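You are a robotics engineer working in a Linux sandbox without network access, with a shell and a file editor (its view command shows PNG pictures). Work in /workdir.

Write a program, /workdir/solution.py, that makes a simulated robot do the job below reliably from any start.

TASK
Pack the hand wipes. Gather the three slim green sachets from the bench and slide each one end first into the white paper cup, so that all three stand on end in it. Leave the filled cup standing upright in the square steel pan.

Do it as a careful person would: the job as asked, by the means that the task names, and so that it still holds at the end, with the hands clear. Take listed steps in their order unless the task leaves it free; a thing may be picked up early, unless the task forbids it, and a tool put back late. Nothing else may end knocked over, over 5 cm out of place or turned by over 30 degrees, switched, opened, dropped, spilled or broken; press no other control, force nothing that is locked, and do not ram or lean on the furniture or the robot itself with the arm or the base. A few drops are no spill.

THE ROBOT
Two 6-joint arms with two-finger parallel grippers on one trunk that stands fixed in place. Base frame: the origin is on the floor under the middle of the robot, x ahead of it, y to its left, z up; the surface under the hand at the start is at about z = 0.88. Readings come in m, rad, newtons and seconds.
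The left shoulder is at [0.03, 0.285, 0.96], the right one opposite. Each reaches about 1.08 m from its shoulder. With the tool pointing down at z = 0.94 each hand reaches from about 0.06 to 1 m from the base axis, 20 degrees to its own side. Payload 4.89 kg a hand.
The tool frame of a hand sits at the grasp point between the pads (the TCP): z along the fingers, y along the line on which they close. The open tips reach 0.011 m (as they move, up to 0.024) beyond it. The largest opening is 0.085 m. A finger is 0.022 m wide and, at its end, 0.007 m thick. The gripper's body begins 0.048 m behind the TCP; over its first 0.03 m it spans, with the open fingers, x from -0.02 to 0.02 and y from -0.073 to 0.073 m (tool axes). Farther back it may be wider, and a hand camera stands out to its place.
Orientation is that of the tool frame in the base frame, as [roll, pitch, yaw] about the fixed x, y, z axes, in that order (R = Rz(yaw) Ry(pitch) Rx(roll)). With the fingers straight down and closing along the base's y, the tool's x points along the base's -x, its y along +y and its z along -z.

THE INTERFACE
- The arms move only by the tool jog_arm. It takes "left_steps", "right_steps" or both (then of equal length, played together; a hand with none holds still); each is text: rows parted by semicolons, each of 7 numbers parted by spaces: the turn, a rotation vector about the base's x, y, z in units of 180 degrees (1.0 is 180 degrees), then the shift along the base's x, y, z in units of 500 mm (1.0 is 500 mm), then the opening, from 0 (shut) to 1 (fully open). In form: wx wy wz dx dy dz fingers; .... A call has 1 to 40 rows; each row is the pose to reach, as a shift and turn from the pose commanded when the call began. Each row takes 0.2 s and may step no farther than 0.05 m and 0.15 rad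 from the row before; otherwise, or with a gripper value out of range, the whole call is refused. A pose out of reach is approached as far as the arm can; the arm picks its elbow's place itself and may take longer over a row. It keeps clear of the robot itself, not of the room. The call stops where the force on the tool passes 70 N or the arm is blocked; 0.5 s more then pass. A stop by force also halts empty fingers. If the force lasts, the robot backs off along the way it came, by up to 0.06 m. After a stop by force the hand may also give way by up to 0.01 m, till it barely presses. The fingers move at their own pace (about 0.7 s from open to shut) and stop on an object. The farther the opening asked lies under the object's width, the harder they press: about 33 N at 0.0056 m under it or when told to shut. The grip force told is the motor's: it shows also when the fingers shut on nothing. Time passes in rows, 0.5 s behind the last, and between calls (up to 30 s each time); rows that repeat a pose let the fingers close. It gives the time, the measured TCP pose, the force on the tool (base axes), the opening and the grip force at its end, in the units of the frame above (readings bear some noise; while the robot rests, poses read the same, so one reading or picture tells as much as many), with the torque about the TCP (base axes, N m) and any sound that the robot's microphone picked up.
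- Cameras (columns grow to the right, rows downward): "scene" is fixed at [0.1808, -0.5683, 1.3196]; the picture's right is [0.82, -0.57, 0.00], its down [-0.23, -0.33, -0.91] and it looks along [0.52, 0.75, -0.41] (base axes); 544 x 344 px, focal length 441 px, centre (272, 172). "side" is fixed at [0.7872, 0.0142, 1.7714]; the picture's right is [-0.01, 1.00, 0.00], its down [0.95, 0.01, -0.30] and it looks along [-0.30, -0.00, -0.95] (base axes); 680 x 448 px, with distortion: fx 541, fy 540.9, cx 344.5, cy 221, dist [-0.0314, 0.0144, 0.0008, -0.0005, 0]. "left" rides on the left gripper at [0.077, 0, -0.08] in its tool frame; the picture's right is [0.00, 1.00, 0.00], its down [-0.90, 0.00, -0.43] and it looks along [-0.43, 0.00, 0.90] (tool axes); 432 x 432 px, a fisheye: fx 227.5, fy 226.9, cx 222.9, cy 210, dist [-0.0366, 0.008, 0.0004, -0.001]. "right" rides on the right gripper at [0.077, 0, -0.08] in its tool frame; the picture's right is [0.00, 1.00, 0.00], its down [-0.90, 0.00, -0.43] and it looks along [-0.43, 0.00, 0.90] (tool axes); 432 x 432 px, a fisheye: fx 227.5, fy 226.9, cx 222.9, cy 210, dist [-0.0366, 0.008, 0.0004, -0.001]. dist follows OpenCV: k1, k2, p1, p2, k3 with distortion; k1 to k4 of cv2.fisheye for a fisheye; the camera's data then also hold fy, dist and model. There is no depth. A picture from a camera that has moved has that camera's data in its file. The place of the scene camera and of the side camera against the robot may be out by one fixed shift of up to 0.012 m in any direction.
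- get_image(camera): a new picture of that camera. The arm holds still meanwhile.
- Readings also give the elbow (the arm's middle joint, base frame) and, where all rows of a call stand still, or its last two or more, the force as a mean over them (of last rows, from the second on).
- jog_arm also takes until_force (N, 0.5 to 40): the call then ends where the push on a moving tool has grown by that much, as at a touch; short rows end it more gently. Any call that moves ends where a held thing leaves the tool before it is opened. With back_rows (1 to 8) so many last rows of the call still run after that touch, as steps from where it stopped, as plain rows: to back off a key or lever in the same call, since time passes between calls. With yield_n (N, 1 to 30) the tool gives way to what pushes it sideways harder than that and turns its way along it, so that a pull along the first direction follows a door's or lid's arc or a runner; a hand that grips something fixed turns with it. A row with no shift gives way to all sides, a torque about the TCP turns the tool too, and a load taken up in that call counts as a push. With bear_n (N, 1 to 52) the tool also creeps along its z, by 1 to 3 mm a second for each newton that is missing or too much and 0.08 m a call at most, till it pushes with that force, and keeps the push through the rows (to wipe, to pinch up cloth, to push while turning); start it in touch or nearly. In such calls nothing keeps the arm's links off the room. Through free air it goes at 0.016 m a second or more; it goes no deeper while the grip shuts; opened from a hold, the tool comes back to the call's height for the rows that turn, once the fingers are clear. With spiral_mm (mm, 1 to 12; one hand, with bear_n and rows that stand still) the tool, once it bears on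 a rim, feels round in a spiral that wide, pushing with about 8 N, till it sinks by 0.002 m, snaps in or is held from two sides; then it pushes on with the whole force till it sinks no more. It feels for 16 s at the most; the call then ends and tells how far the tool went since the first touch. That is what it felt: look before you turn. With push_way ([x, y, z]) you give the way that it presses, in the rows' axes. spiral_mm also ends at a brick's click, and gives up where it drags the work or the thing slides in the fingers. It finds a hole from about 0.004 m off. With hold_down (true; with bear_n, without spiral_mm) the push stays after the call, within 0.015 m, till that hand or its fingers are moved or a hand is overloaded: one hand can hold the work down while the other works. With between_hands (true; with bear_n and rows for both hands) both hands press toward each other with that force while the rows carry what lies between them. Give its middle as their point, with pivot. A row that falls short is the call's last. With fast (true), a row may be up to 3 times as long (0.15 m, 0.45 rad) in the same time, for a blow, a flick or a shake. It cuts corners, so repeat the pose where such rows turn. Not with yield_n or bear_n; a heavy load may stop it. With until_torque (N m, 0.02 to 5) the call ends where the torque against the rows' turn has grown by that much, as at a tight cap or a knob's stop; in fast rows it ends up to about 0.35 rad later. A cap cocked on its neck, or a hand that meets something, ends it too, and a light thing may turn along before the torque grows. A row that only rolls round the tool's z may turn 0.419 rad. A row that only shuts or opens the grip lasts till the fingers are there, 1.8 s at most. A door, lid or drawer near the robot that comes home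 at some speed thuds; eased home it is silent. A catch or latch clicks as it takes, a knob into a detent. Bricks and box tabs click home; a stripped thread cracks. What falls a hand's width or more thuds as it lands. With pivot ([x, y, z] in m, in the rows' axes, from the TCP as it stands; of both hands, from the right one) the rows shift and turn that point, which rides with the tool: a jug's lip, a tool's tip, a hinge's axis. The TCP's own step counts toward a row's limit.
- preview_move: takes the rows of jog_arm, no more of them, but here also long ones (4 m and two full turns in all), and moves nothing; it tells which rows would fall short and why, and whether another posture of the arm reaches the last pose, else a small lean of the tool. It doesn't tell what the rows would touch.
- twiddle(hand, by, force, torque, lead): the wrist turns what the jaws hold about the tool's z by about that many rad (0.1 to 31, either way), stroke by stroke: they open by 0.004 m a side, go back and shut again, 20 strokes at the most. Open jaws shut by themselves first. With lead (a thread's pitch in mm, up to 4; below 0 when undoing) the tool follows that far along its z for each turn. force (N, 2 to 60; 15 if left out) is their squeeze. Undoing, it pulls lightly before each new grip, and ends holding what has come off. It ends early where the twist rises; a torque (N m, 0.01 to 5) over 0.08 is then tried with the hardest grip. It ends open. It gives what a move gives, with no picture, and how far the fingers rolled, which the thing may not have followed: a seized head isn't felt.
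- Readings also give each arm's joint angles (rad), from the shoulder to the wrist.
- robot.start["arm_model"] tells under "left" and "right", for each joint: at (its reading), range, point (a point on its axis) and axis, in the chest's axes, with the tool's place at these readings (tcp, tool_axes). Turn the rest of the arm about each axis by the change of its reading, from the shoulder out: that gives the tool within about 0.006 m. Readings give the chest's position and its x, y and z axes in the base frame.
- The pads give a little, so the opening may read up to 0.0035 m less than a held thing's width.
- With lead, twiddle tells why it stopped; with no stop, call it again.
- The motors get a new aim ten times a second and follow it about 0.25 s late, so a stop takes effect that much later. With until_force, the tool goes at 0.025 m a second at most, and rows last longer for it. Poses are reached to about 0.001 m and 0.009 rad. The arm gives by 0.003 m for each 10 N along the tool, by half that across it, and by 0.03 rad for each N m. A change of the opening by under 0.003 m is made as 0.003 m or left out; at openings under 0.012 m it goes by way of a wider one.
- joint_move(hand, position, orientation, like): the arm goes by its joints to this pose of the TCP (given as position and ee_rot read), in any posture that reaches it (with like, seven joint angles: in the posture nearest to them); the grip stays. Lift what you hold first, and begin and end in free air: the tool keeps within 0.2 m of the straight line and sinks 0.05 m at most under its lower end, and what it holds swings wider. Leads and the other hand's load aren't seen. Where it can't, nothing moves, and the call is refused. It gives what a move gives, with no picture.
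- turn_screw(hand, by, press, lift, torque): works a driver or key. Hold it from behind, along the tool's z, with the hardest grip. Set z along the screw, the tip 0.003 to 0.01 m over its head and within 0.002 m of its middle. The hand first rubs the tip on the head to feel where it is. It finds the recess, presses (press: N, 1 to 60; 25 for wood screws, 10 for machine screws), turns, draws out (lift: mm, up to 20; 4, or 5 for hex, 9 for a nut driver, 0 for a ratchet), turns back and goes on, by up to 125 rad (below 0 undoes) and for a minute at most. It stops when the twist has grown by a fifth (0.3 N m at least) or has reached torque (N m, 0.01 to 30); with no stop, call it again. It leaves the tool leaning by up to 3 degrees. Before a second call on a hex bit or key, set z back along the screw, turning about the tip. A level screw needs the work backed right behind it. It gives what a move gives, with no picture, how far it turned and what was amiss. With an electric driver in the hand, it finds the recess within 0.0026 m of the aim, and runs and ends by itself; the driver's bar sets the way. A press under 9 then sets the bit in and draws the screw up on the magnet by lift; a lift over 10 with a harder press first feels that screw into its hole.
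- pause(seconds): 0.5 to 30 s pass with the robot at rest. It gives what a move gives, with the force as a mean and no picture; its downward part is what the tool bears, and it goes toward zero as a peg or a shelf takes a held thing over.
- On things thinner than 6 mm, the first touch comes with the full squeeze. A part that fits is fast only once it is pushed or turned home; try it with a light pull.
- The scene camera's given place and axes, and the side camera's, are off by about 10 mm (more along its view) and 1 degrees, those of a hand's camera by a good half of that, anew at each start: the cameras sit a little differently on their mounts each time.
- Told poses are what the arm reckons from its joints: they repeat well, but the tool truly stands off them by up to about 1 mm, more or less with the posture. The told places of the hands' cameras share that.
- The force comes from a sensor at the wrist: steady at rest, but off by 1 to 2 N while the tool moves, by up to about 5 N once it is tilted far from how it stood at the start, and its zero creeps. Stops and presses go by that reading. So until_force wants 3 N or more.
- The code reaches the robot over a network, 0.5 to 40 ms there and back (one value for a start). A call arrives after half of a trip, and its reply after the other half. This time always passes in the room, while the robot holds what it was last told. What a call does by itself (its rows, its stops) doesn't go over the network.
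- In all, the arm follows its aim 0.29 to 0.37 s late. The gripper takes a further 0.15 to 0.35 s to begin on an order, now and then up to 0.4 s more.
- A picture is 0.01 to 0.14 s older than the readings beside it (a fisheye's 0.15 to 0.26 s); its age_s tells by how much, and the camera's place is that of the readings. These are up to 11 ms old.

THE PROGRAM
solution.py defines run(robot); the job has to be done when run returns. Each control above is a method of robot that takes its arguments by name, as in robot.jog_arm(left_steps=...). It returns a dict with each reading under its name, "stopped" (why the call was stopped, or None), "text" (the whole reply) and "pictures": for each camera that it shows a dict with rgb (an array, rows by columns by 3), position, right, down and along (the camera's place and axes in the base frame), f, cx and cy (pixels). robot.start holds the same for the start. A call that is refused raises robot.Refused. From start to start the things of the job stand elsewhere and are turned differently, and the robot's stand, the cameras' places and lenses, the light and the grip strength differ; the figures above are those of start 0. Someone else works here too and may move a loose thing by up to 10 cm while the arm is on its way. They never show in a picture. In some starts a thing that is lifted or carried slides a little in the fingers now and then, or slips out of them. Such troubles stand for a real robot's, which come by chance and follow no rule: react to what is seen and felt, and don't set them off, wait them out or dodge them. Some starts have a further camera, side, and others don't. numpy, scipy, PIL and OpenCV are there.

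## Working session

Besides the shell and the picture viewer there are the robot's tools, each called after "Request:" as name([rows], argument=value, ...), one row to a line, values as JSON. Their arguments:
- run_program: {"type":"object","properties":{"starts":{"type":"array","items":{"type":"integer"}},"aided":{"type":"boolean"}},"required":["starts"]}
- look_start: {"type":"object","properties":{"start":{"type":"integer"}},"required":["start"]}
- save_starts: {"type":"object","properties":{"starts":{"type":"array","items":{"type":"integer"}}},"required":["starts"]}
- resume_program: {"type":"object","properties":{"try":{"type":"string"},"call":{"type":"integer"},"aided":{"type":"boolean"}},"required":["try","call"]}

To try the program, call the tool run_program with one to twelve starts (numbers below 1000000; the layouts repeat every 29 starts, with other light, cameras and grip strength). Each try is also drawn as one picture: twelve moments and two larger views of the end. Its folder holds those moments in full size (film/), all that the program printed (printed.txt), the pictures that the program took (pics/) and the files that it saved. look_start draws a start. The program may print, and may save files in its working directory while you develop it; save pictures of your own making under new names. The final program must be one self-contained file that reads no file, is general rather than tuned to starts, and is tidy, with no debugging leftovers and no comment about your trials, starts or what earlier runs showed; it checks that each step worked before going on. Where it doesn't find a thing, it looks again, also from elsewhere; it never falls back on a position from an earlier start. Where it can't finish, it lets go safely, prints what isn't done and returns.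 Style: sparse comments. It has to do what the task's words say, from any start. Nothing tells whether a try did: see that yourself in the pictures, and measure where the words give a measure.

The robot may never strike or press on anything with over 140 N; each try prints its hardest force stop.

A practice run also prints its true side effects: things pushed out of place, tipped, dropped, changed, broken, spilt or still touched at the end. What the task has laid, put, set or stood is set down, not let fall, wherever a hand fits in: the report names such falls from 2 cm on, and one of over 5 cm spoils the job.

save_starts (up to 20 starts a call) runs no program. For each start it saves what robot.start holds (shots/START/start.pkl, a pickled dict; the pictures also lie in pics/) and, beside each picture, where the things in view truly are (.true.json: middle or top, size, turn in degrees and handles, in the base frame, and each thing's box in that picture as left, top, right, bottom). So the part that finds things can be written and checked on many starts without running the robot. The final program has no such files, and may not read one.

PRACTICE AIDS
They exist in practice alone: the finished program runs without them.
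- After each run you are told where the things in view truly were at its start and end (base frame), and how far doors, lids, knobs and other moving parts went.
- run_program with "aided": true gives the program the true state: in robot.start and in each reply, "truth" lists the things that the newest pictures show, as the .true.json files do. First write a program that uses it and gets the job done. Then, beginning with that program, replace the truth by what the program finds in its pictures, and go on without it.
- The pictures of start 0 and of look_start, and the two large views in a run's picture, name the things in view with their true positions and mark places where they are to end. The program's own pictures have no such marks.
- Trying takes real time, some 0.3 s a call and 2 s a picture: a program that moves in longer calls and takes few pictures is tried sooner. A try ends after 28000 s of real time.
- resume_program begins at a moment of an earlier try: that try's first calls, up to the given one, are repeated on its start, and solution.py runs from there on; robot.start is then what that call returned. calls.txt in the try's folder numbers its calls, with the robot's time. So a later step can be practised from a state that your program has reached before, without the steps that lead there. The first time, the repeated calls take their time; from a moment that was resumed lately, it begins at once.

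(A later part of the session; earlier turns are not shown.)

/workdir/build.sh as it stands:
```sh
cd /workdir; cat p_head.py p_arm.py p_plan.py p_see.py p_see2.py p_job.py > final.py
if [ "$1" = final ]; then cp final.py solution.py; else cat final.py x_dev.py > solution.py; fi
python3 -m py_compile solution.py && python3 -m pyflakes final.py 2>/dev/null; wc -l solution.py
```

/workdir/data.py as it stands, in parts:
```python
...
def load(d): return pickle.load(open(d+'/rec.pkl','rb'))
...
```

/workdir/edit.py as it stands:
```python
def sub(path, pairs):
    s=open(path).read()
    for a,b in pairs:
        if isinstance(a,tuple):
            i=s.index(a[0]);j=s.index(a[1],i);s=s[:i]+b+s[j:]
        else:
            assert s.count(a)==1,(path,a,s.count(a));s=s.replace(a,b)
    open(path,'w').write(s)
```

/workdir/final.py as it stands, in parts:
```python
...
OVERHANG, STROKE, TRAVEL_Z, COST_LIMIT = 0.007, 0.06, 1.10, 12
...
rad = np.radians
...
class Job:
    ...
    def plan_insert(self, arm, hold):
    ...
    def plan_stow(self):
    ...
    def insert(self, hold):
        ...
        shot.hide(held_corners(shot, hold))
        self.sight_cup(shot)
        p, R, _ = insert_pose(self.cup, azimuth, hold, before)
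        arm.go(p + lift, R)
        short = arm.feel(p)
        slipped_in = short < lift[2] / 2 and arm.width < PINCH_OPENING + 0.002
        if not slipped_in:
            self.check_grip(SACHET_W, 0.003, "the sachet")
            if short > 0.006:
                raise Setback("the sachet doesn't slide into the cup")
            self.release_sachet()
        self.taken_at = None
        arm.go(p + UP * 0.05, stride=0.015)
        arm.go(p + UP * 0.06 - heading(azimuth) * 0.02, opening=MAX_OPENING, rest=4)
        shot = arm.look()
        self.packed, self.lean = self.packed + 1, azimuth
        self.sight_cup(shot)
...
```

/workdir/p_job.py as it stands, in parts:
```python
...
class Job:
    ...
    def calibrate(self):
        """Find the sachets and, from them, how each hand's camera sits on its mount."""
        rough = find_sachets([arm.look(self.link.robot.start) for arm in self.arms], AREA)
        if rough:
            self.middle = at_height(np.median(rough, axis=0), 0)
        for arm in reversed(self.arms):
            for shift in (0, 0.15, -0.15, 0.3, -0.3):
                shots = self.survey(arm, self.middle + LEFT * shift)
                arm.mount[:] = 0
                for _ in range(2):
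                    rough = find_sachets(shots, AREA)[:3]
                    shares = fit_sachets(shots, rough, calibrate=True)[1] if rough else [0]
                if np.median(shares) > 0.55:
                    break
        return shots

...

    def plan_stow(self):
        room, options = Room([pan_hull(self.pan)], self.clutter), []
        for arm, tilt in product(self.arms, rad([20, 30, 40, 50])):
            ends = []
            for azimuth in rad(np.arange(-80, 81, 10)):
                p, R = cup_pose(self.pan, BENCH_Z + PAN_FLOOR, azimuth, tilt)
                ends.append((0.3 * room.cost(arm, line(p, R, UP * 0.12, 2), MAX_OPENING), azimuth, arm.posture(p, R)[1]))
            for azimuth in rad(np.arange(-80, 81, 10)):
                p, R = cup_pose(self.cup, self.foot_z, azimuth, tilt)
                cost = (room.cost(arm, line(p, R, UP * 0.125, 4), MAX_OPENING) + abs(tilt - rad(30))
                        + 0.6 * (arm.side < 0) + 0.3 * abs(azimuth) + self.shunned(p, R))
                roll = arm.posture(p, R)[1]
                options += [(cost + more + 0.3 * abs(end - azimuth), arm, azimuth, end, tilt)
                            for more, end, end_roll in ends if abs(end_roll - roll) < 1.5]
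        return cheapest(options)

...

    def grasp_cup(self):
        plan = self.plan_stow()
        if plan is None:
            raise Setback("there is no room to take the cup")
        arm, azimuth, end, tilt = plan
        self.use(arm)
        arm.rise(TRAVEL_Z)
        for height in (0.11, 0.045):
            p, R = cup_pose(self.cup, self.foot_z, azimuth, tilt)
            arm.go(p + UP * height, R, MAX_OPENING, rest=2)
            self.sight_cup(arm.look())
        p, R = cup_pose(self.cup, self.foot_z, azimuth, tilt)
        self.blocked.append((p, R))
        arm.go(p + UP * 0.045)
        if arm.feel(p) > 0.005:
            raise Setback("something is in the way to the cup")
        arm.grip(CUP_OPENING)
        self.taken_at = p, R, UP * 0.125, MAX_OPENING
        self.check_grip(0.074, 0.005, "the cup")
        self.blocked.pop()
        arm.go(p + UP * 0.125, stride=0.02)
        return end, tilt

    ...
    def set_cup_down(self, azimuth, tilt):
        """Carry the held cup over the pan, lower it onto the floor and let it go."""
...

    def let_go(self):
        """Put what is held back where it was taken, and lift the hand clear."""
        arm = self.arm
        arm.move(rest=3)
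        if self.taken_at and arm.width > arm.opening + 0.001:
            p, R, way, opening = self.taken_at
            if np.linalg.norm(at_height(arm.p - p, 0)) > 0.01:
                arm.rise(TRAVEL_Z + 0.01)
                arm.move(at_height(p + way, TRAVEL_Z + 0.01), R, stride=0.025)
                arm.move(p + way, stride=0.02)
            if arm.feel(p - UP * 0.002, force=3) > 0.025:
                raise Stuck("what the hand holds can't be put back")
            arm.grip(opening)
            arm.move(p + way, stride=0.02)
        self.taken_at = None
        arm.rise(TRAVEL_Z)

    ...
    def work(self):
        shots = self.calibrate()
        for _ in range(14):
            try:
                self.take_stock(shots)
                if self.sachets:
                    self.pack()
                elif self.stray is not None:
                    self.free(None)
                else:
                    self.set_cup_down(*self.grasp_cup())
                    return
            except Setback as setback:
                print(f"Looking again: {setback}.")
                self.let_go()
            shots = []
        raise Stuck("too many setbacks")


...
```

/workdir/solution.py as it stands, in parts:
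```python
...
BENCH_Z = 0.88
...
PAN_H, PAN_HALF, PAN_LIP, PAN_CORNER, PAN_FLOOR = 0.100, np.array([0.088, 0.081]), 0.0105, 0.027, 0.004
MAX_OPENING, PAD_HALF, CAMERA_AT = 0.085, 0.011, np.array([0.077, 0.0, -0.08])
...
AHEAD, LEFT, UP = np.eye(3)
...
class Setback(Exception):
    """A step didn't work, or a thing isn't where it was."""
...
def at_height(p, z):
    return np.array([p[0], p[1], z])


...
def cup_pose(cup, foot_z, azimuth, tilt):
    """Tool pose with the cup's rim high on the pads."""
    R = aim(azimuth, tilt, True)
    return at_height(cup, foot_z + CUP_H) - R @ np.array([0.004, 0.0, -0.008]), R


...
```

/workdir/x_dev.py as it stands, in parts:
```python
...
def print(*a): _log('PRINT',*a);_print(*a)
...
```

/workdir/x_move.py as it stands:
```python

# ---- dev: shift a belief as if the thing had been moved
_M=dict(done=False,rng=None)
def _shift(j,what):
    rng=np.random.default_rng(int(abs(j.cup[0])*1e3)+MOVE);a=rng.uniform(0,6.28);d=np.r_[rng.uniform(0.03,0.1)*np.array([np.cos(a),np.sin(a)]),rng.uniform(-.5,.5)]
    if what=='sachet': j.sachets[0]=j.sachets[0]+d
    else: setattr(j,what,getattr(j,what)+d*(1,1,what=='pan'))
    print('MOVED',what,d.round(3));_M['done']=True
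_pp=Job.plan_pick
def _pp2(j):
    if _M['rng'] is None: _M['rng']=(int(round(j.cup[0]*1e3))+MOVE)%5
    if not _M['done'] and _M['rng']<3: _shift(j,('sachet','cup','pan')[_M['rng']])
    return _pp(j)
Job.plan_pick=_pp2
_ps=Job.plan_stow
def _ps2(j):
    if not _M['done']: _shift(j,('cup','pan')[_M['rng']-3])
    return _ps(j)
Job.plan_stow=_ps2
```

```bash
cd /workdir && for s in 12 19 28; do echo == $s; grep -v "survey\|fit_rim.*, [68])\|look \|fit_sachets.*, [68], \|find_stray False\|feel (0.00[0-2]" runs/025_start$s/log.txt | sed 's/array//g; s/stopped in row.*//' | cut -c1-250; done
```

```text
== 12
  59.0 cheapest ('plan_pick', 0.09, 'left', [([ 0.5797,  0.06  , -0.0027]), -0.0027237860980722254, 0.7504915783575618, ([0.  , 0.  , 0.11])])
  69.0 fit_sachets ([[0.5797, 0.06, -0.0027]], ([1.]), 1, '')
  74.0 fit_sachets ([[0.5796, 0.0601, -0.0024]], ([1.]), 1, '')
  77.5 feel (0.0053, [-2.2, 0.3, 0.8], '
  79.5 grip (0.036, 0.0408, 18.6)
  89.4 SLIP sachet 23 [0.6272 0.1055 1.0847] [('wipe ', [0.581, -0.12, 0.882], -90.0, 90), ('wipe ', [0.644, 0.104, 0.882], -157.0, 90), ('wipe ', [0.581, -0.03, 0.882], -90.0, 90), ('paper', [0.811, 0.163, 0.934], 62.0, 0)]
  89.4 PRINT Looking again: the left arm was stopped: simulated slip.
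 120.1 cheapest ('plan_pick', 0.21, 'left', [([ 0.58 , -0.03 , -0.002]), -0.0020016555706676635, 0.7504915783575618, ([0.  , 0.  , 0.11])])
 130.0 fit_sachets ([[0.5795, -0.0298, -0.0016]], ([1.]), 1, '')
 135.0 fit_sachets ([[0.5796, -0.03, -0.005]], ([1.]), 1, '')
 138.6 feel (0.0051, [-1.9, 0.5, 0.5], '
 140.4 grip (0.036, 0.0408, 16.5)
 150.8 fit_hold (43.7, ([ 0.004, -0.001]), 0.82)
 150.8 fit_rim ('cup', ([0.809 , 0.1624, 0.    ]), 0.61, 1)
 154.6 SLIP sachet 40 [0.803  0.168  1.1114] [('wipe ', [0.581, -0.12, 0.882], -90.0, 90), ('wipe ', [0.644, 0.104, 0.882], -157.0, 90), ('wipe ', [0.818, 0.156, 0.934], 49.0, 16), ('paper', [0.811, 0.163, 0.934], 62.0, 0)]
 154.6 PRINT Looking again: the left arm was stopped: simulated slip.
 267.9 find_stray (85, ([0.643 , 0.0406, 0.91  ]), ([0.038, 0.016, 0.   ]))
 267.9 cheapest ('plan_pick', 0.09, 'left', [([ 0.5802, -0.1199,  0.0008]), 0.0007983509878847084, 0.7504915783575618, ([0.  , 0.  , 0.11])])
 275.3 fit_sachets ([[0.5801, -0.1198, -0.0018]], ([1.]), 1, '')
 280.3 fit_sachets ([[0.5792, -0.1198, -0.0029]], ([1.]), 1, '')
 283.9 feel (0.0055, [-2.4, 0.4, 0.5], '
 285.9 grip (0.036, 0.0408, 16.7)
 296.9 fit_hold (54.5, ([ 0.007, -0.002]), 0.89)
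 296.9 fit_rim ('cup', ([0.8096, 0.1624, 0.    ]), 0.7, 1)
 299.2 fit_hold (52.3, ([ 0.0055, -0.002 ]), 0.76)
 299.2 fit_rim ('cup', ([0.8096, 0.1628, 0.    ]), 0.7, 1)
 301.7 fit_rim ('cup', ([0.8094, 0.1634, 0.    ]), 0.62, 1)
 307.9 feel (0.0071, [-1.8, 0.0, 0.2], '
 307.9 PRINT Looking again: the sachet doesn't slide into the cup.
 327.9 grip (0.052, 0.052, 0.1)
 442.6 find_stray (91, ([0.644 , 0.0402, 0.91  ]), ([0.038, 0.016, 0.   ]))
 442.6 cheapest ('plan_pick', 0.53, 'left', [([ 0.6428,  0.1045, -1.1658]), 1.9757694634191503, 0.6632251157578453, ([0.  , 0.  , 0.11])])
 449.3 PRINT Looking again: the left arm was stopped: it fell short.
 562.2 find_stray (70, ([0.6421, 0.041 , 0.91  ]), ([0.038, 0.014, 0.   ]))
 562.2 cheapest ('plan_pick', 1.37, 'right', [([ 0.5804, -0.1199, -0.0029]), 3.1387344208997385, 0.5585053606381855, ([0.  , 0.  , 0.11])])
 576.9 fit_sachets ([[0.5807, -0.12, 3.135]], ([1.]), 1, '')
 581.8 fit_sachets ([[0.5815, -0.1204, 3.1348]], ([1.]), 1, '')
 585.3 feel (0.0054, [0.2, -0.9, -0.8], '
 587.8 grip (0.036, 0.0408, 16.7)
 596.2 fit_hold (37.0, ([ 0.007, -0.001]), 0.93)
 596.2 fit_rim ('cup', ([0.8136, 0.159 , 0.    ]), 0.67, 1)
 598.8 fit_rim ('cup', ([0.8144, 0.1594, 0.    ]), 0.72, 1)
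 606.5 grip (0.044, 0.0439, 0.1)
 609.2 grip (0.036, 0.0359, 0.0)
 612.7 fit_rim ('cup', ([0.8138, 0.1592, 0.    ]), 0.68, 1)
 612.7 green_inside 0.315
 612.7 cheapest ('plan_pick', 3.6, 'right', [([ 0.6429,  0.1045, -1.1638]), 1.9778283212658565, 0.7504915783575618, ([0.  , 0.  , 0.11])])
 621.0 fit_sachets ([[0.644, 0.1038, 1.9774]], ([1.]), 1, '')
 626.0 fit_sachets ([[0.6437, 0.1031, 1.9766]], ([1.]), 1, '')
 629.6 feel (0.0054, [0.0, 0.2, -0.4], '
 631.4 grip (0.036, 0.0408, 19.3)
 640.4 fit_hold (44.4, ([ 0.007, -0.002]), 0.92)
 640.4 fit_rim ('cup', ([0.814 , 0.1596, 0.    ]), 0.73, 1)
 643.0 fit_rim ('cup', ([0.814 , 0.1596, 0.    ]), 0.78, 1)
 651.2 grip (0.044, 0.0439, 0.1)
 653.7 grip (0.036, 0.0359, 0.0)
 657.2 fit_rim ('cup', ([0.814 , 0.1594, 0.    ]), 0.75, 1)
 657.2 green_inside 0.325
 769.5 cheapest ('plan_stow', 0.06, 'left', [0.17453292519943295, 0.17453292519943295, 0.5235987755982988])
 777.6 fit_rim ('cup', ([0.813, 0.159, 0.   ]), 0.72, 1)
 779.9 fit_rim ('cup', ([0.8136, 0.1588, 0.    ]), 0.75, 1)
 785.5 grip (0.068, 0.0733, 16.1)
 791.6 SLIP cup 11 [0.6997 0.1896 1.1033] [('wipe ', [0.744, 0.174, 0.934], -94.0, 165), ('wipe ', [0.74, 0.177, 0.934], -94.0, 166), ('wipe ', [0.748, 0.174, 0.934], 86.0, 15), ('paper', [0.752, 0.176, 0.934], 73.0, 0)]
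 791.6 PRINT Looking again: the left arm was stopped: simulated slip.
 818.8 cheapest ('plan_stow', 0.24, 'left', [-0.3490658503988659, -0.3490658503988659, 0.5235987755982988])
 823.8 fit_rim ('cup', ([0.7494, 0.1756, 0.    ]), 0.67, 1)
 826.2 fit_rim ('cup', ([0.7496, 0.175 , 0.    ]), 0.72, 1)
 832.1 grip (0.068, 0.0733, 16.3)
 838.2 fit_rim ('pan', ([0.6476, 0.2612, 1.2119]), 0.6, 1)
 838.2 fit_rim ('pan', ([0.6268, 0.2688, 1.2266]), 0.38, 1)
 838.2 fit_rim ('pan', ([0.6554, 0.2826, 1.2059]), 0.26, 1)
 848.2 feel (0.0105, [-1.3, 0.6, 0.3], '
 848.2 fit_rim ('pan', ([0.6454, 0.2598, 1.2119]), 0.57, 1)
 850.4 grip (0.085, 0.0848, 0.1)
 852.8 fit_rim ('cup', ([0.648 , 0.26  , 1.2119]), 0.8, 1)
 852.8 green_inside 0.404
 854.5 PRINT Not done: only 2 of the 3 sachets are known to be in the cup.
== 19
  59.3 cheapest ('plan_pick', 0.27, 'left', [([ 0.6306, -0.1318, -0.002 ]), -0.002037893217650446, 0.7504915783575618, ([0.  , 0.  , 0.11])])
  69.4 fit_sachets ([[0.6296, -0.1314, -0.0025]], ([1.]), 1, '')
  74.3 fit_sachets ([[0.6293, -0.1311, -0.0022]], ([1.]), 1, '')
  77.8 feel (0.0051, [-2.5, -1.1, 1.5], '
  79.8 grip (0.036, 0.0408, 18.1)
  90.2 fit_hold (43.7, ([0.0055, 0.    ]), 0.8)
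  90.2 fit_rim ('cup', ([ 0.9122, -0.0818,  0.    ]), 0.61, 1)
  92.1 PRINT Looking again: the left arm was stopped: 
 204.6 cheapest ('plan_pick', 0.35, 'left', [([ 0.6309, -0.0417, -0.0016]), -0.0016329976591334093, 0.7504915783575618, ([0.  , 0.  , 0.11])])
 211.5 fit_sachets ([[0.6297, -0.0414, -0.0024]], ([1.]), 1, '')
 216.4 fit_sachets ([[0.6293, -0.0413, -0.0029]], ([1.]), 1, '')
 219.9 feel (0.0051, [-2.0, -1.2, 1.1], '
 221.9 grip (0.036, 0.0408, 18.2)
 234.2 SLIP sachet 33 [ 0.8355 -0.0203  1.1079] [('wipe ', [0.631, -0.22, 0.882], -90.0, 90), ('wipe ', [0.849, -0.031, 0.929], 46.0, 0), ('wipe ', [0.901, -0.069, 0.935], 54.0, 8), ('paper', [0.912, -0.08, 0.934], 59.0, 0)]
 234.2 PRINT Looking again: the left arm was stopped: simulated slip.
 265.3 find_stray (223, ([ 0.8522, -0.0324,  0.91  ]), ([0.046, 0.034, 0.   ]))
 265.3 cheapest ('plan_pick', 0.34, 'left', [([ 0.6305, -0.2218,  0.0006]), 0.0006295683499913369, 0.7504915783575618, ([0.  , 0.  , 0.11])])
 275.3 fit_sachets ([[0.6299, -0.2215, -0.002]], ([1.]), 1, '')
 280.2 fit_sachets ([[0.6296, -0.2214, -0.0036]], ([1.]), 1, '')
 283.8 feel (0.0052, [-2.5, -1.5, 1.7], '
 285.8 grip (0.036, 0.0408, 17.9)
 296.2 fit_hold (51.6, ([0.0055, 0.    ]), 0.79)
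 296.2 fit_rim ('cup', ([ 0.9118, -0.0814,  0.    ]), 0.65, 1)
 296.2 PRINT Looking again: this hand can't reach into the cup.
 301.3 SLIP sachet 44 [ 0.8114 -0.0419  1.1084] [('wipe ', [0.91, 0.026, 0.9], -128.0, 90), ('wipe ', [0.811, 0.005, 0.882], 47.0, 90), ('wipe ', [0.901, -0.069, 0.935], 54.0, 8), ('paper', [0.912, -0.08, 0.934], 59.0, 0)]
 310.8 feel (0.0066, [-1.6, -0.9, 1.5], '
 312.6 grip (0.052, 0.052, 0.2)
 346.3 find_stray (367, ([0.9037, 0.0198, 0.91  ]), ([0.074, 0.072, 0.   ]))
 346.3 cheapest ('plan_pick', 35.67, None, None)
 346.3 cheapest ('plan_stroke', 1.6, 'left', [([0.812 , 0.0028, 0.9099]), ([-0.046 , -0.0386,  0.    ])])
 364.0 feel (0.0051, [-1.2, -0.6, 1.6], '
 396.2 find_stray (362, ([0.9038, 0.0199, 0.91  ]), ([0.074, 0.072, 0.   ]))
 396.2 cheapest ('plan_pick', 22.87, None, None)
 396.2 cheapest ('plan_stroke', 1.6, 'left', [([ 0.7654, -0.0422,  0.9099]), ([-0.046 , -0.0386,  0.    ])])
 416.8 feel (0.005, [-1.4, -0.3, 1.7], '
 449.4 find_stray (363, ([0.9037, 0.0195, 0.91  ]), ([0.076, 0.072, 0.   ]))
 449.4 cheapest ('plan_pick', 1.01, 'right', [([ 0.7184, -0.0732, -0.7633]), 2.378336864039185, 0.6632251157578453, ([0.  , 0.  , 0.11])])
 470.2 fit_sachets ([[0.7188, -0.0725, 2.3775]], ([1.]), 1, '')
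 475.1 fit_sachets ([[0.7185, -0.0717, 2.3785]], ([1.]), 1, '')
 478.5 feel (0.0051, [0.9, -2.3, 0.9], '
 480.5 grip (0.036, 0.0408, 18.4)
 489.0 fit_hold (45.9, ([ 0.004, -0.002]), 0.88)
 489.0 fit_rim ('cup', ([ 0.9112, -0.0806,  0.    ]), 0.67, 1)
 491.5 fit_rim ('cup', ([ 0.9108, -0.0794,  0.    ]), 0.72, 1)
 499.1 grip (0.044, 0.044, 0.0)
 501.5 grip (0.036, 0.036, 0.0)
 504.9 fit_rim ('cup', ([ 0.9104, -0.0804,  0.    ]), 0.74, 1)
 504.9 green_inside 0.372
 540.2 find_stray (364, ([0.9039, 0.0195, 0.91  ]), ([0.074, 0.072, 0.   ]))
 540.2 cheapest ('plan_stroke', 0.31, 'left', [([0.8983, 0.0195, 0.9476]), ([-0.06,  0.  ,  0.  ])])
 557.2 feel (0.005, [-1.8, -1.4, 1.2], '
 589.0 cheapest ('plan_pick', 8.44, 'right', [([0.8881, 0.0314, 0.8186]), 0.8185557161208958, 0.7504915783575618, ([-0.0342, -0.0365,  0.11  ])])
 604.4 fit_sachets ([[0.8879, 0.0312, 0.8183]], ([1.]), 1, '')
 609.7 fit_sachets ([[0.8872, 0.0307, 0.8156]], ([1.]), 1, '')
 613.1 feel (0.005, [2.1, -1.7, 2.0], '
 615.1 grip (0.036, 0.0408, 17.8)
 625.2 fit_hold (44.4, ([ 0.007, -0.003]), 0.91)
 625.2 fit_rim ('cup', ([ 0.9116, -0.0804,  0.    ]), 0.73, 1)
 627.8 fit_rim ('cup', ([ 0.9112, -0.0798,  0.    ]), 0.76, 1)
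 635.4 grip (0.044, 0.044, 0.0)
 638.0 grip (0.036, 0.036, 0.1)
 642.0 fit_rim ('cup', ([ 0.9108, -0.08  ,  0.    ]), 0.73, 1)
 642.0 green_inside 0.432
 677.5 cheapest ('plan_stow', 0.72, 'right', [-0.17453292519943295, -0.17453292519943295, 0.5235987755982988])
 693.9 fit_rim ('cup', ([ 0.9106, -0.08  ,  0.    ]), 0.72, 1)
 696.1 fit_rim ('cup', ([ 0.9108, -0.0802,  0.    ]), 0.63, 1)
 701.7 grip (0.068, 0.0724, 10.8)
 705.9 SLIP cup 5 [ 0.9115 -0.0804  1.1041] [('wipe ', [0.933, -0.085, 0.934], 87.0, 167), ('wipe ', [0.937, -0.085, 0.934], 87.0, 167), ('wipe ', [0.928, -0.089, 0.934], 88.0, 13), ('paper', [0.924, -0.085, 0.934], 71.0, 0)]
 705.9 PRINT Looking again: the right arm was stopped: simulated slip.
 742.2 cheapest ('plan_stow', 0.71, 'right', [0.0, 0.0, 0.5235987755982988])
 758.9 fit_rim ('cup', ([ 0.9218, -0.0856,  0.    ]), 0.72, 1)
 761.1 fit_rim ('cup', ([ 0.9216, -0.0862,  0.    ]), 0.61, 1)
 766.6 grip (0.068, 0.0721, 11.2)
 773.8 fit_rim ('pan', ([0.715 , 0.1604, 1.7562]), 0.63, 1)
 773.8 fit_rim ('pan', ([0.7054, 0.1904, 1.7622]), 0.28, 1)
 773.8 fit_rim ('pan', ([0.6946, 0.1522, 0.1974]), 0.38, 1)
 783.6 feel (0.0107, [1.5, 0.5, 2.0], '
 783.6 fit_rim ('pan', ([0.7132, 0.1606, 1.7682]), 0.59, 1)
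 785.6 grip (0.085, 0.0853, 0.1)
 788.0 fit_rim ('cup', ([0.7154, 0.158 , 1.7562]), 0.82, 1)
 788.0 green_inside 0.246
 789.6 PRINT Not done: only 2 of the 3 sachets are known to be in the cup.
== 28
  68.6 cheapest ('plan_pick', 0.02, 'left', [([ 0.6819, -0.0806, -0.0049]), -0.004934157723559616, 0.7504915783575618, ([0.  , 0.  , 0.11])])
  78.4 fit_sachets ([[0.6818, -0.0804, -0.0028]], ([1.]), 1, '')
  83.4 fit_sachets ([[0.682, -0.0805, -0.0042]], ([1.]), 1, '')
  86.9 feel (0.0058, [1.1, -0.2, 0.8], '
  88.9 grip (0.036, 0.0406, 19.1)
  92.2 SLIP sachet 0 [ 0.6323 -0.0801  0.9314] [('wipe ', [0.681, -0.17, 0.882], -90.0, 90), ('wipe ', [0.681, 0.01, 0.882], -90.0, 90), ('wipe ', [0.68, -0.08, 0.882], -90.0, 90), ('paper', [0.902, -0.059, 0.934], -100.0, 0)]
  92.2 PRINT Looking again: the left arm was stopped: simulated slip.
 132.9 cheapest ('plan_pick', 0.02, 'left', [([ 0.682 , -0.1707, -0.0065]), -0.00654838295323459, 0.7504915783575618, ([0.  , 0.  , 0.11])])
 142.3 fit_sachets ([[0.6821, -0.1705, -0.0027]], ([1.]), 1, '')
 147.2 fit_sachets ([[0.6813, -0.17, -0.0032]], ([1.]), 1, '')
 150.8 feel (0.0058, [0.8, 0.4, 0.6], '
 152.6 grip (0.036, 0.0406, 19.1)
 163.0 SLIP sachet 26 [ 0.7416 -0.103   1.0893] [('wipe ', [0.735, -0.08, 0.885], -171.0, 89), ('wipe ', [0.681, 0.01, 0.882], -90.0, 90), ('wipe ', [0.68, -0.08, 0.882], -91.0, 90), ('paper', [0.902, -0.059, 0.934], -100.0, 0)]
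 163.0 PRINT Looking again: the left arm was stopped: simulated slip.
 203.1 cheapest ('plan_pick', 0.02, 'left', [([ 0.6821,  0.0092, -0.006 ]), -0.006016306527903547, 0.7504915783575618, ([0.  , 0.  , 0.11])])
 212.7 fit_sachets ([[0.6821, 0.0096, -0.0018]], ([1.]), 1, '')
 217.6 fit_sachets ([[0.6817, 0.0098, -0.0039]], ([1.]), 1, '')
 221.1 feel (0.0056, [1.2, 0.0, 0.2], '
 223.1 grip (0.036, 0.0406, 18.6)
 234.2 fit_hold (43.7, ([0.0085, 0.    ]), 0.92)
 234.2 fit_rim ('cup', ([ 0.9026, -0.06  ,  0.    ]), 0.64, 1)
 236.7 fit_rim ('cup', ([ 0.9048, -0.061 ,  0.    ]), 0.61, 1)
 244.4 grip (0.044, 0.0442, 0.1)
 247.0 grip (0.036, 0.0358, 0.0)
 250.5 fit_rim ('cup', ([ 0.9024, -0.0602,  0.    ]), 0.65, 1)
 250.5 green_inside 0.253
 250.5 cheapest ('plan_pick', 1.41, 'right', [([ 0.7367, -0.0815, -1.4303]), 1.7113112962448025, 0.7504915783575618, ([0.  , 0.  , 0.11])])
 266.4 fit_sachets ([[0.7348, -0.0798, 1.7138]], ([0.62]), 1, '')
 271.3 fit_sachets ([[0.7346, -0.075, 1.7046]], ([0.38]), 1, '')
 271.3 PRINT Looking again: the sachet isn't where it was.
 310.1 cheapest ('plan_pick', 1.89, 'left', [([ 0.7365, -0.0811, -1.4292]), -1.4291806699106264, 0.7504915783575618, ([0.  , 0.  , 0.11])])
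 322.0 fit_sachets ([[0.737, -0.0842, -1.4276]], ([0.7]), 1, '')
 326.9 fit_sachets ([[0.7384, -0.0904, -1.4331]], ([0.5]), 1, '')
 326.9 PRINT Looking again: the sachet isn't where it was.
 362.1 cheapest ('plan_pick', 3.35, 'left', [([ 0.6811, -0.08  , -0.018 ]), -0.018035681756113635, 0.7504915783575618, ([0.  , 0.  , 0.11])])
 371.9 fit_sachets ([[0.6808, -0.0798, -0.0189]], ([0.78]), 1, '')
 376.8 fit_sachets ([[0.6805, -0.0796, -0.0195]], ([0.78]), 1, '')
 380.4 feel (0.006, [1.3, -0.1, 0.1], '
 382.4 grip (0.036, 0.0406, 19.4)
 393.6 fit_hold (44.4, ([0.0085, 0.    ]), 0.94)
 393.6 fit_rim ('cup', ([ 0.9028, -0.0602,  0.    ]), 0.69, 1)
 396.0 fit_rim ('cup', ([ 0.9028, -0.0594,  0.    ]), 0.7, 1)
 404.0 grip (0.044, 0.0442, 0.0)
 406.7 grip (0.036, 0.0358, 0.0)
 410.1 fit_rim ('cup', ([ 0.9024, -0.0598,  0.    ]), 0.67, 1)
 410.1 green_inside 0.313
 410.1 cheapest ('plan_pick', 3.37, 'left', [([ 0.7367, -0.081 , -1.4248]), -1.4247821552145652, 0.6632251157578453, ([0.  , 0.  , 0.11])])
 418.4 fit_sachets ([[0.7511, -0.0798, -1.6117]], ([1.]), 1, '')
 418.4 PRINT Looking again: the sachet isn't where it was.
 452.8 cheapest ('plan_pick', 0.37, 'left', [([ 0.7507, -0.0795,  1.536 ]), 4.677545501068365, 0.6632251157578453, ([0.  , 0.  , 0.11])])
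 464.8 fit_sachets ([[0.7509, -0.0798, 4.6771]], ([1.]), 1, '')
 469.7 fit_sachets ([[0.7511, -0.0795, 4.6756]], ([1.]), 1, '')
 473.3 feel (0.0058, [-0.5, 1.9, -0.2], '
 475.1 grip (0.036, 0.0413, 19.3)
 484.2 fit_hold (39.4, ([0.0085, 0.    ]), 0.89)
 484.2 fit_rim ('cup', ([ 0.903 , -0.0598,  0.    ]), 0.71, 1)
 486.7 fit_rim ('cup', ([ 0.9044, -0.0612,  0.    ]), 0.59, 1)
 494.1 grip (0.044, 0.0442, 0.1)
 496.6 grip (0.036, 0.0358, 0.0)
 500.0 fit_rim ('cup', ([ 0.9026, -0.0596,  0.    ]), 0.67, 1)
 500.0 green_inside 0.338
 534.5 cheapest ('plan_stow', 0.5, 'left', [-0.6981317007977318, -0.6981317007977318, 0.6981317007977318])
 542.3 fit_rim ('cup', ([ 0.9024, -0.0598,  0.    ]), 0.67, 1)
 544.4 fit_rim ('cup', ([ 0.9024, -0.0598,  0.    ]), 0.69, 1)
 550.2 grip (0.068, 0.0733, 14.1)
 557.5 SLIP cup 16 [0.7862 0.1523 1.1037] [('wipe ', [0.816, 0.09, 0.934], 88.0, 11), ('wipe ', [0.825, 0.09, 0.935], 88.0, 10), ('wipe ', [0.821, 0.091, 0.934], 88.0, 11), ('paper', [0.81, 0.092, 0.934], -101.0, 0)]
 557.5 PRINT Looking again: the left arm was stopped: simulated slip.
 584.0 cheapest ('plan_stow', 0.2, 'left', [-0.5235987755982988, -0.5235987755982988, 0.5235987755982988])
 589.4 fit_rim ('cup', ([0.8098, 0.0922, 0.    ]), 0.67, 1)
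 591.6 fit_rim ('cup', ([0.81  , 0.0916, 0.    ]), 0.64, 1)
 597.1 grip (0.068, 0.072, 9.9)
 604.6 fit_rim ('pan', ([0.7   , 0.4096, 0.5863]), 0.56, 1)
 604.6 fit_rim ('pan', ([0.5724, 0.5084, 2.2591]), 0.37, 1)
 604.6 fit_rim ('pan', ([0.6826, 0.3956, 0.7183]), 0.22, 1)
 614.5 feel (0.011, [0.4, 0.2, -0.5], '
 614.5 fit_rim ('pan', ([0.7   , 0.4092, 0.5923]), 0.62, 1)
 616.5 grip (0.085, 0.0851, 0.0)
 618.9 fit_rim ('cup', ([0.7   , 0.4104, 0.5863]), 0.82, 1)
 618.9 green_inside 0.265
```

```bash
cd /workdir && cat > /tmp/e.py <<'EOF'
from edit import sub
sub('p_job.py',[("if short > 0.006:","if short > 0.012:")])
EOF
PYTHONPATH=. python3 /tmp/e.py; sh build.sh; cat > t22.py <<'EOF'
import pickle,json,glob,numpy as np
import final as F
from final import *
class Rb: pass
L=[]
for s in range(29):
    T={}
    for f in glob.glob(f'shots/{s}/pics/*.true.json')+glob.glob(f'shots/{s}/*.true.json'):
        d=json.load(open(f));d=d if isinstance(d,list) else d.get('things',d)
        for t in d: T.setdefault(t['name'],t['centre'] if 'centre' in t else t.get('top'))
    if 'paper cup' in T and 'steel food pan' in T: L.append((T['wipe sachet'][0],*T['paper cup'][:2],*T['steel food pan'][:2]))
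L=np.array(L);print(len(L));print('cup-x rel',(L[:,1]-L[:,0]).min(),(L[:,1]-L[:,0]).max(),L.min(0),L.max(0),'dist',np.hypot(L[:,1]-L[:,3],L[:,2]-L[:,4]).min())
rb=Rb();rb.start=pickle.load(open('shots/3/start.pkl','rb'));j=Job(rb)
F.cheapest=lambda o:min([x[0] for x in o],default=np.inf)
j.pan=np.array([0.65,0.45,0.3])
print('rows cup x; cols y; insert/stow')
for x in (0.72,0.85,0.95,1.0,1.03,1.06,1.09):
    row=[]
    for y in(-0.25,-0.1,0,0.1,0.2,0.3):
        j.cup=np.array([x,y,0]);row.append('%5.1f/%5.1f'%(min(j.plan_insert(a,(rad(43),OVERHANG,0))[0] for a in j.arms),j.plan_stow()))
    print(x,*row)
EOF
timeout 550 python3 t22.py
```

```text
1202 solution.py
29
cup-x rel 0.16000000000000003 0.30899999999999994 [ 0.581  0.744 -0.123  0.596  0.146] [0.681 0.99  0.27  0.786 0.468] dist 0.16204937519163723
rows cup x; cols y; insert/stow
0.72   0.0/  0.3   0.0/  0.2   0.0/  0.2   0.0/  0.2   0.0/  0.2   0.1/  0.2
0.85   0.1/  inf   0.0/  0.4   0.0/  0.2   0.0/  0.2   0.1/  0.2   0.1/  0.2
0.95   0.1/  inf   0.1/  2.0   0.2/  0.6   0.1/  0.4   0.1/  0.2   0.1/  0.2
1.0   0.1/  inf   0.2/  inf   inf/  1.9   0.2/  0.8   0.1/  0.5   0.1/  0.4
1.03   0.2/  inf   inf/  inf   inf/  inf   inf/  1.5   0.2/  0.8   0.1/  0.5
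1.06   1.3/  inf   inf/  inf   inf/  inf   inf/  inf   inf/  1.6   0.9/  0.8
1.09   inf/  inf   inf/  inf   inf/  inf   inf/  inf   inf/  inf   inf/  inf
```

```bash
cd /workdir && cat > /tmp/e.py <<'EOF'
from edit import sub
sub('p_job.py',[("""    def plan_stow(self):
""","""    def plan_carry(self, target):
"""),
("cup_pose(self.pan, BENCH_Z + PAN_FLOOR, azimuth, tilt)","cup_pose(target, BENCH_Z + PAN_FLOOR, azimuth, tilt)"),
("""    def grasp_cup(self):
        plan = self.plan_stow()
        if plan is None:
            raise Setback("there is no room to take the cup")
        arm, azimuth, end, tilt = plan
""","""    def grasp_cup(self, arm, azimuth, end, tilt):
        \"\"\"Take the cup by its rim and lift it. Gives the tool's azimuth and tilt for setting it down.\"\"\"
"""),
("    def let_go(self):",'''    def fetch_cup(self):
        """Stand the cup where the sachets lay, within reach of both hands."""
        plan = self.plan_carry(self.middle)
        if plan is None:
            raise Setback("there is no room to take the cup")
        p, R = cup_pose(self.middle, BENCH_Z, *self.grasp_cup(*plan))
        self.taken_at = p, R, UP * 0.125, MAX_OPENING
        self.let_go()

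    def let_go(self):'''),
("""                else:
                    self.set_cup_down(*self.grasp_cup())
                    return
""","""                elif plan := self.plan_carry(self.pan):
                    self.set_cup_down(*self.grasp_cup(*plan))
                    return
                else:
                    self.fetch_cup()
""")])
EOF
PYTHONPATH=. python3 /tmp/e.py; sed -i 's/plan_stow/plan_carry/g; s/def _ps2(j):/def _ps2(j,t):/; s/return _ps(j)/return _ps(j,t)/' x_move.py; sh build.sh; cat >> solution.py <<'EOF'
_pc=Job.plan_carry;_n=[0]
def _pc2(j,t):
    _n[0]+=1
    return None if _n[0]==1 else _pc(j,t)
Job.plan_carry=_pc2
EOF
```

```text
1210 solution.py
```

Request:
run_program(starts=[16,25], aided=true)

```text
start 16: the program ran to its end; ended at 334 s after 170 calls; force stops 0; side effects: none; picture: runs/026_start16/film.png
truly, at the start (base frame, m): wipe sachet middle [0.631, -0.17, 0.882], turned -90.0 degrees; wipes cup top [0.933, -0.056, 0.886], turned -116.0 degrees; wipe sachet middle [0.631, 0.01, 0.882], turned -90.0 degrees; wipe sachet middle [0.631, -0.08, 0.882], turned -90.0 degrees; paper cup middle [0.933, -0.056, 0.934], turned -116.0 degrees; steel pan top [0.715, 0.403, 0.884], turned 164.0 degrees; steel food pan middle [0.715, 0.403, 0.93], turned 164.0 degrees
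truly, at the end (base frame, m): wipe sachet middle [0.726, 0.403, 0.938], turned 81.0 degrees; wipes cup top [0.717, 0.403, 0.89], turned -85.0 degrees; wipe sachet middle [0.722, 0.405, 0.938], turned 81.0 degrees; wipe sachet middle [0.73, 0.402, 0.938], turned 81.0 degrees; paper cup middle [0.717, 0.403, 0.938], turned -85.0 degrees; steel pan top [0.715, 0.403, 0.884], turned 164.0 degrees; steel food pan middle [0.715, 0.403, 0.93], turned 164.0 degrees; dish brush middle [0.665, -0.62, 0.9], turned -90.0 degrees; top utensil cabinet drawer middle [0.788, 0.265, 0.749], slid to 0.0 (shut 0.0, open 0.475)
truly, parts that move: supplies cabinet drawer slides from 0 (shut) to 475 (open) mm: 0 at the start, 0 to 0 on the way, 0 at the end; top utensil cabinet drawer slides from 0 (shut) to 475 (open) mm: 0 at the start, 0 to 0 on the way, 0 at the end; spray bottle trigger turns from 0 (shut) to 20 (open) degrees: -0 at the start, -0 to -0 on the way, -0 at the end; second utensil cabinet drawer slides from 0 (shut) to 475 (open) mm: 0 at the start, 0 to 0 on the way, 0 at the end

start 25: the program ran to its end; ended at 347 s after 167 calls; force stops 0; side effects: none; picture: runs/026_start25/film.png
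truly, at the start (base frame, m): wipe sachet middle [0.631, -0.17, 0.882], turned -90.0 degrees; wipes cup top [0.844, 0.152, 0.886], turned -10.0 degrees; wipe sachet middle [0.631, 0.01, 0.882], turned -90.0 degrees; wipe sachet middle [0.631, -0.08, 0.882], turned -90.0 degrees; paper cup middle [0.844, 0.152, 0.934], turned -10.0 degrees; steel pan top [0.628, 0.146, 0.884], turned -57.0 degrees; steel food pan middle [0.628, 0.146, 0.93], turned -57.0 degrees
truly, at the end (base frame, m): wipe sachet middle [0.64, 0.143, 0.939], turned 99.0 degrees; wipes cup top [0.629, 0.143, 0.89], turned -10.0 degrees; wipe sachet middle [0.636, 0.143, 0.939], turned 99.0 degrees; wipe sachet middle [0.645, 0.144, 0.939], turned 99.0 degrees; paper cup middle [0.629, 0.143, 0.938], turned -10.0 degrees; steel pan top [0.628, 0.146, 0.884], turned -57.0 degrees; steel food pan middle [0.628, 0.146, 0.93], turned -57.0 degrees; dish brush middle [0.665, -0.62, 0.9], turned -90.0 degrees
truly, parts that move: supplies cabinet drawer slides from 0 (shut) to 475 (open) mm: 0 at the start, 0 to 0 on the way, 0 at the end; top utensil cabinet drawer slides from 0 (shut) to 475 (open) mm: 0 at the start, 0 to 0 on the way, 0 at the end; second utensil cabinet drawer slides from 0 (shut) to 475 (open) mm: 0 at the start, 0 to 0 on the way, 0 at the end
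```

```bash
cd /workdir && cat > /tmp/e.py <<'EOF'
from edit import sub
sub('p_job.py',[("""                if np.median(shares) > 0.55:
""","""                if np.median(shares) > 0.55:
                    self.middle = at_height(np.median(rough, axis=0), 0)
""")])
EOF
PYTHONPATH=. python3 /tmp/e.py; sh build.sh final; awk 'length>120{print FNR": "length": "$0}' solution.py; python3 - <<'EOF'
import re,ast
s=open('/workdir/solution.py').read()
t=ast.parse(s)
names=set()
for n in ast.walk(t):
    if isinstance(n,(ast.FunctionDef,ast.ClassDef)): names.add(n.name)
for n in t.body:
    if isinstance(n,ast.Assign):
        for x in ast.walk(n.targets[0]):
            if isinstance(x,ast.Name): names.add(x.id)
    if isinstance(n,(ast.Import,ast.ImportFrom)):
        for a in n.names: names.add(a.asname or a.name)
for n in ast.walk(t):
    if isinstance(n,ast.Attribute) and isinstance(n.ctx,ast.Store): names.add(n.attr)
print([n for n in names if len(re.findall(r'\b'+n+r'\b',s))<2])
EOF
grep -n "#" solution.py
```

```text
1168 solution.py
355: 122:             crowd = max(crowd, self.clutter.query_ball_point(balls[:, :3], balls[:, 3] + 0.008, return_length=True).sum())
384: 124:         self.mint = np.minimum(self.tint, 3 * np.minimum(blue - red - 0.1 * (green - red), green - blue + 8) / (green + 25))
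432: 130:              (0.009, half + 0.004, half + 0.016, tip - 0.05, tip - 0.016), (0.02, half - 0.004, half + 0.016, -0.06, tip - 0.056),
525: 121:     contrast = ((np.clip(sample(shot.tint, inner), 0, 0.15) - np.clip(sample(shot.tint, outer), 0, 0.15)) * free).mean(1)
692: 121:     return max((fit_rim(shots, rim, rough) for rough in find_rims(shots, box, rim, [0.0], 0.002, 4)), key=lambda f: f[1])
906: 121:                 ends.append((0.3 * room.cost(arm, line(p, R, UP * 0.12, 2), MAX_OPENING), azimuth, arm.posture(p, R)[1]))
[]
56:# ---------------------------------------------------------------- arms
251:# ---------------------------------------------------------------- shapes and plans
367:# ---------------------------------------------------------------- pictures
720:# ---------------------------------------------------------------- the job
722:# Camera places (ahead of and outward from the sachets, height), each with the tool's azimuth, tilt and camera side.
752:    # ------------------------------------------------------------ finding things
849:    # ------------------------------------------------------------ planning
921:    # ------------------------------------------------------------ the steps
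```

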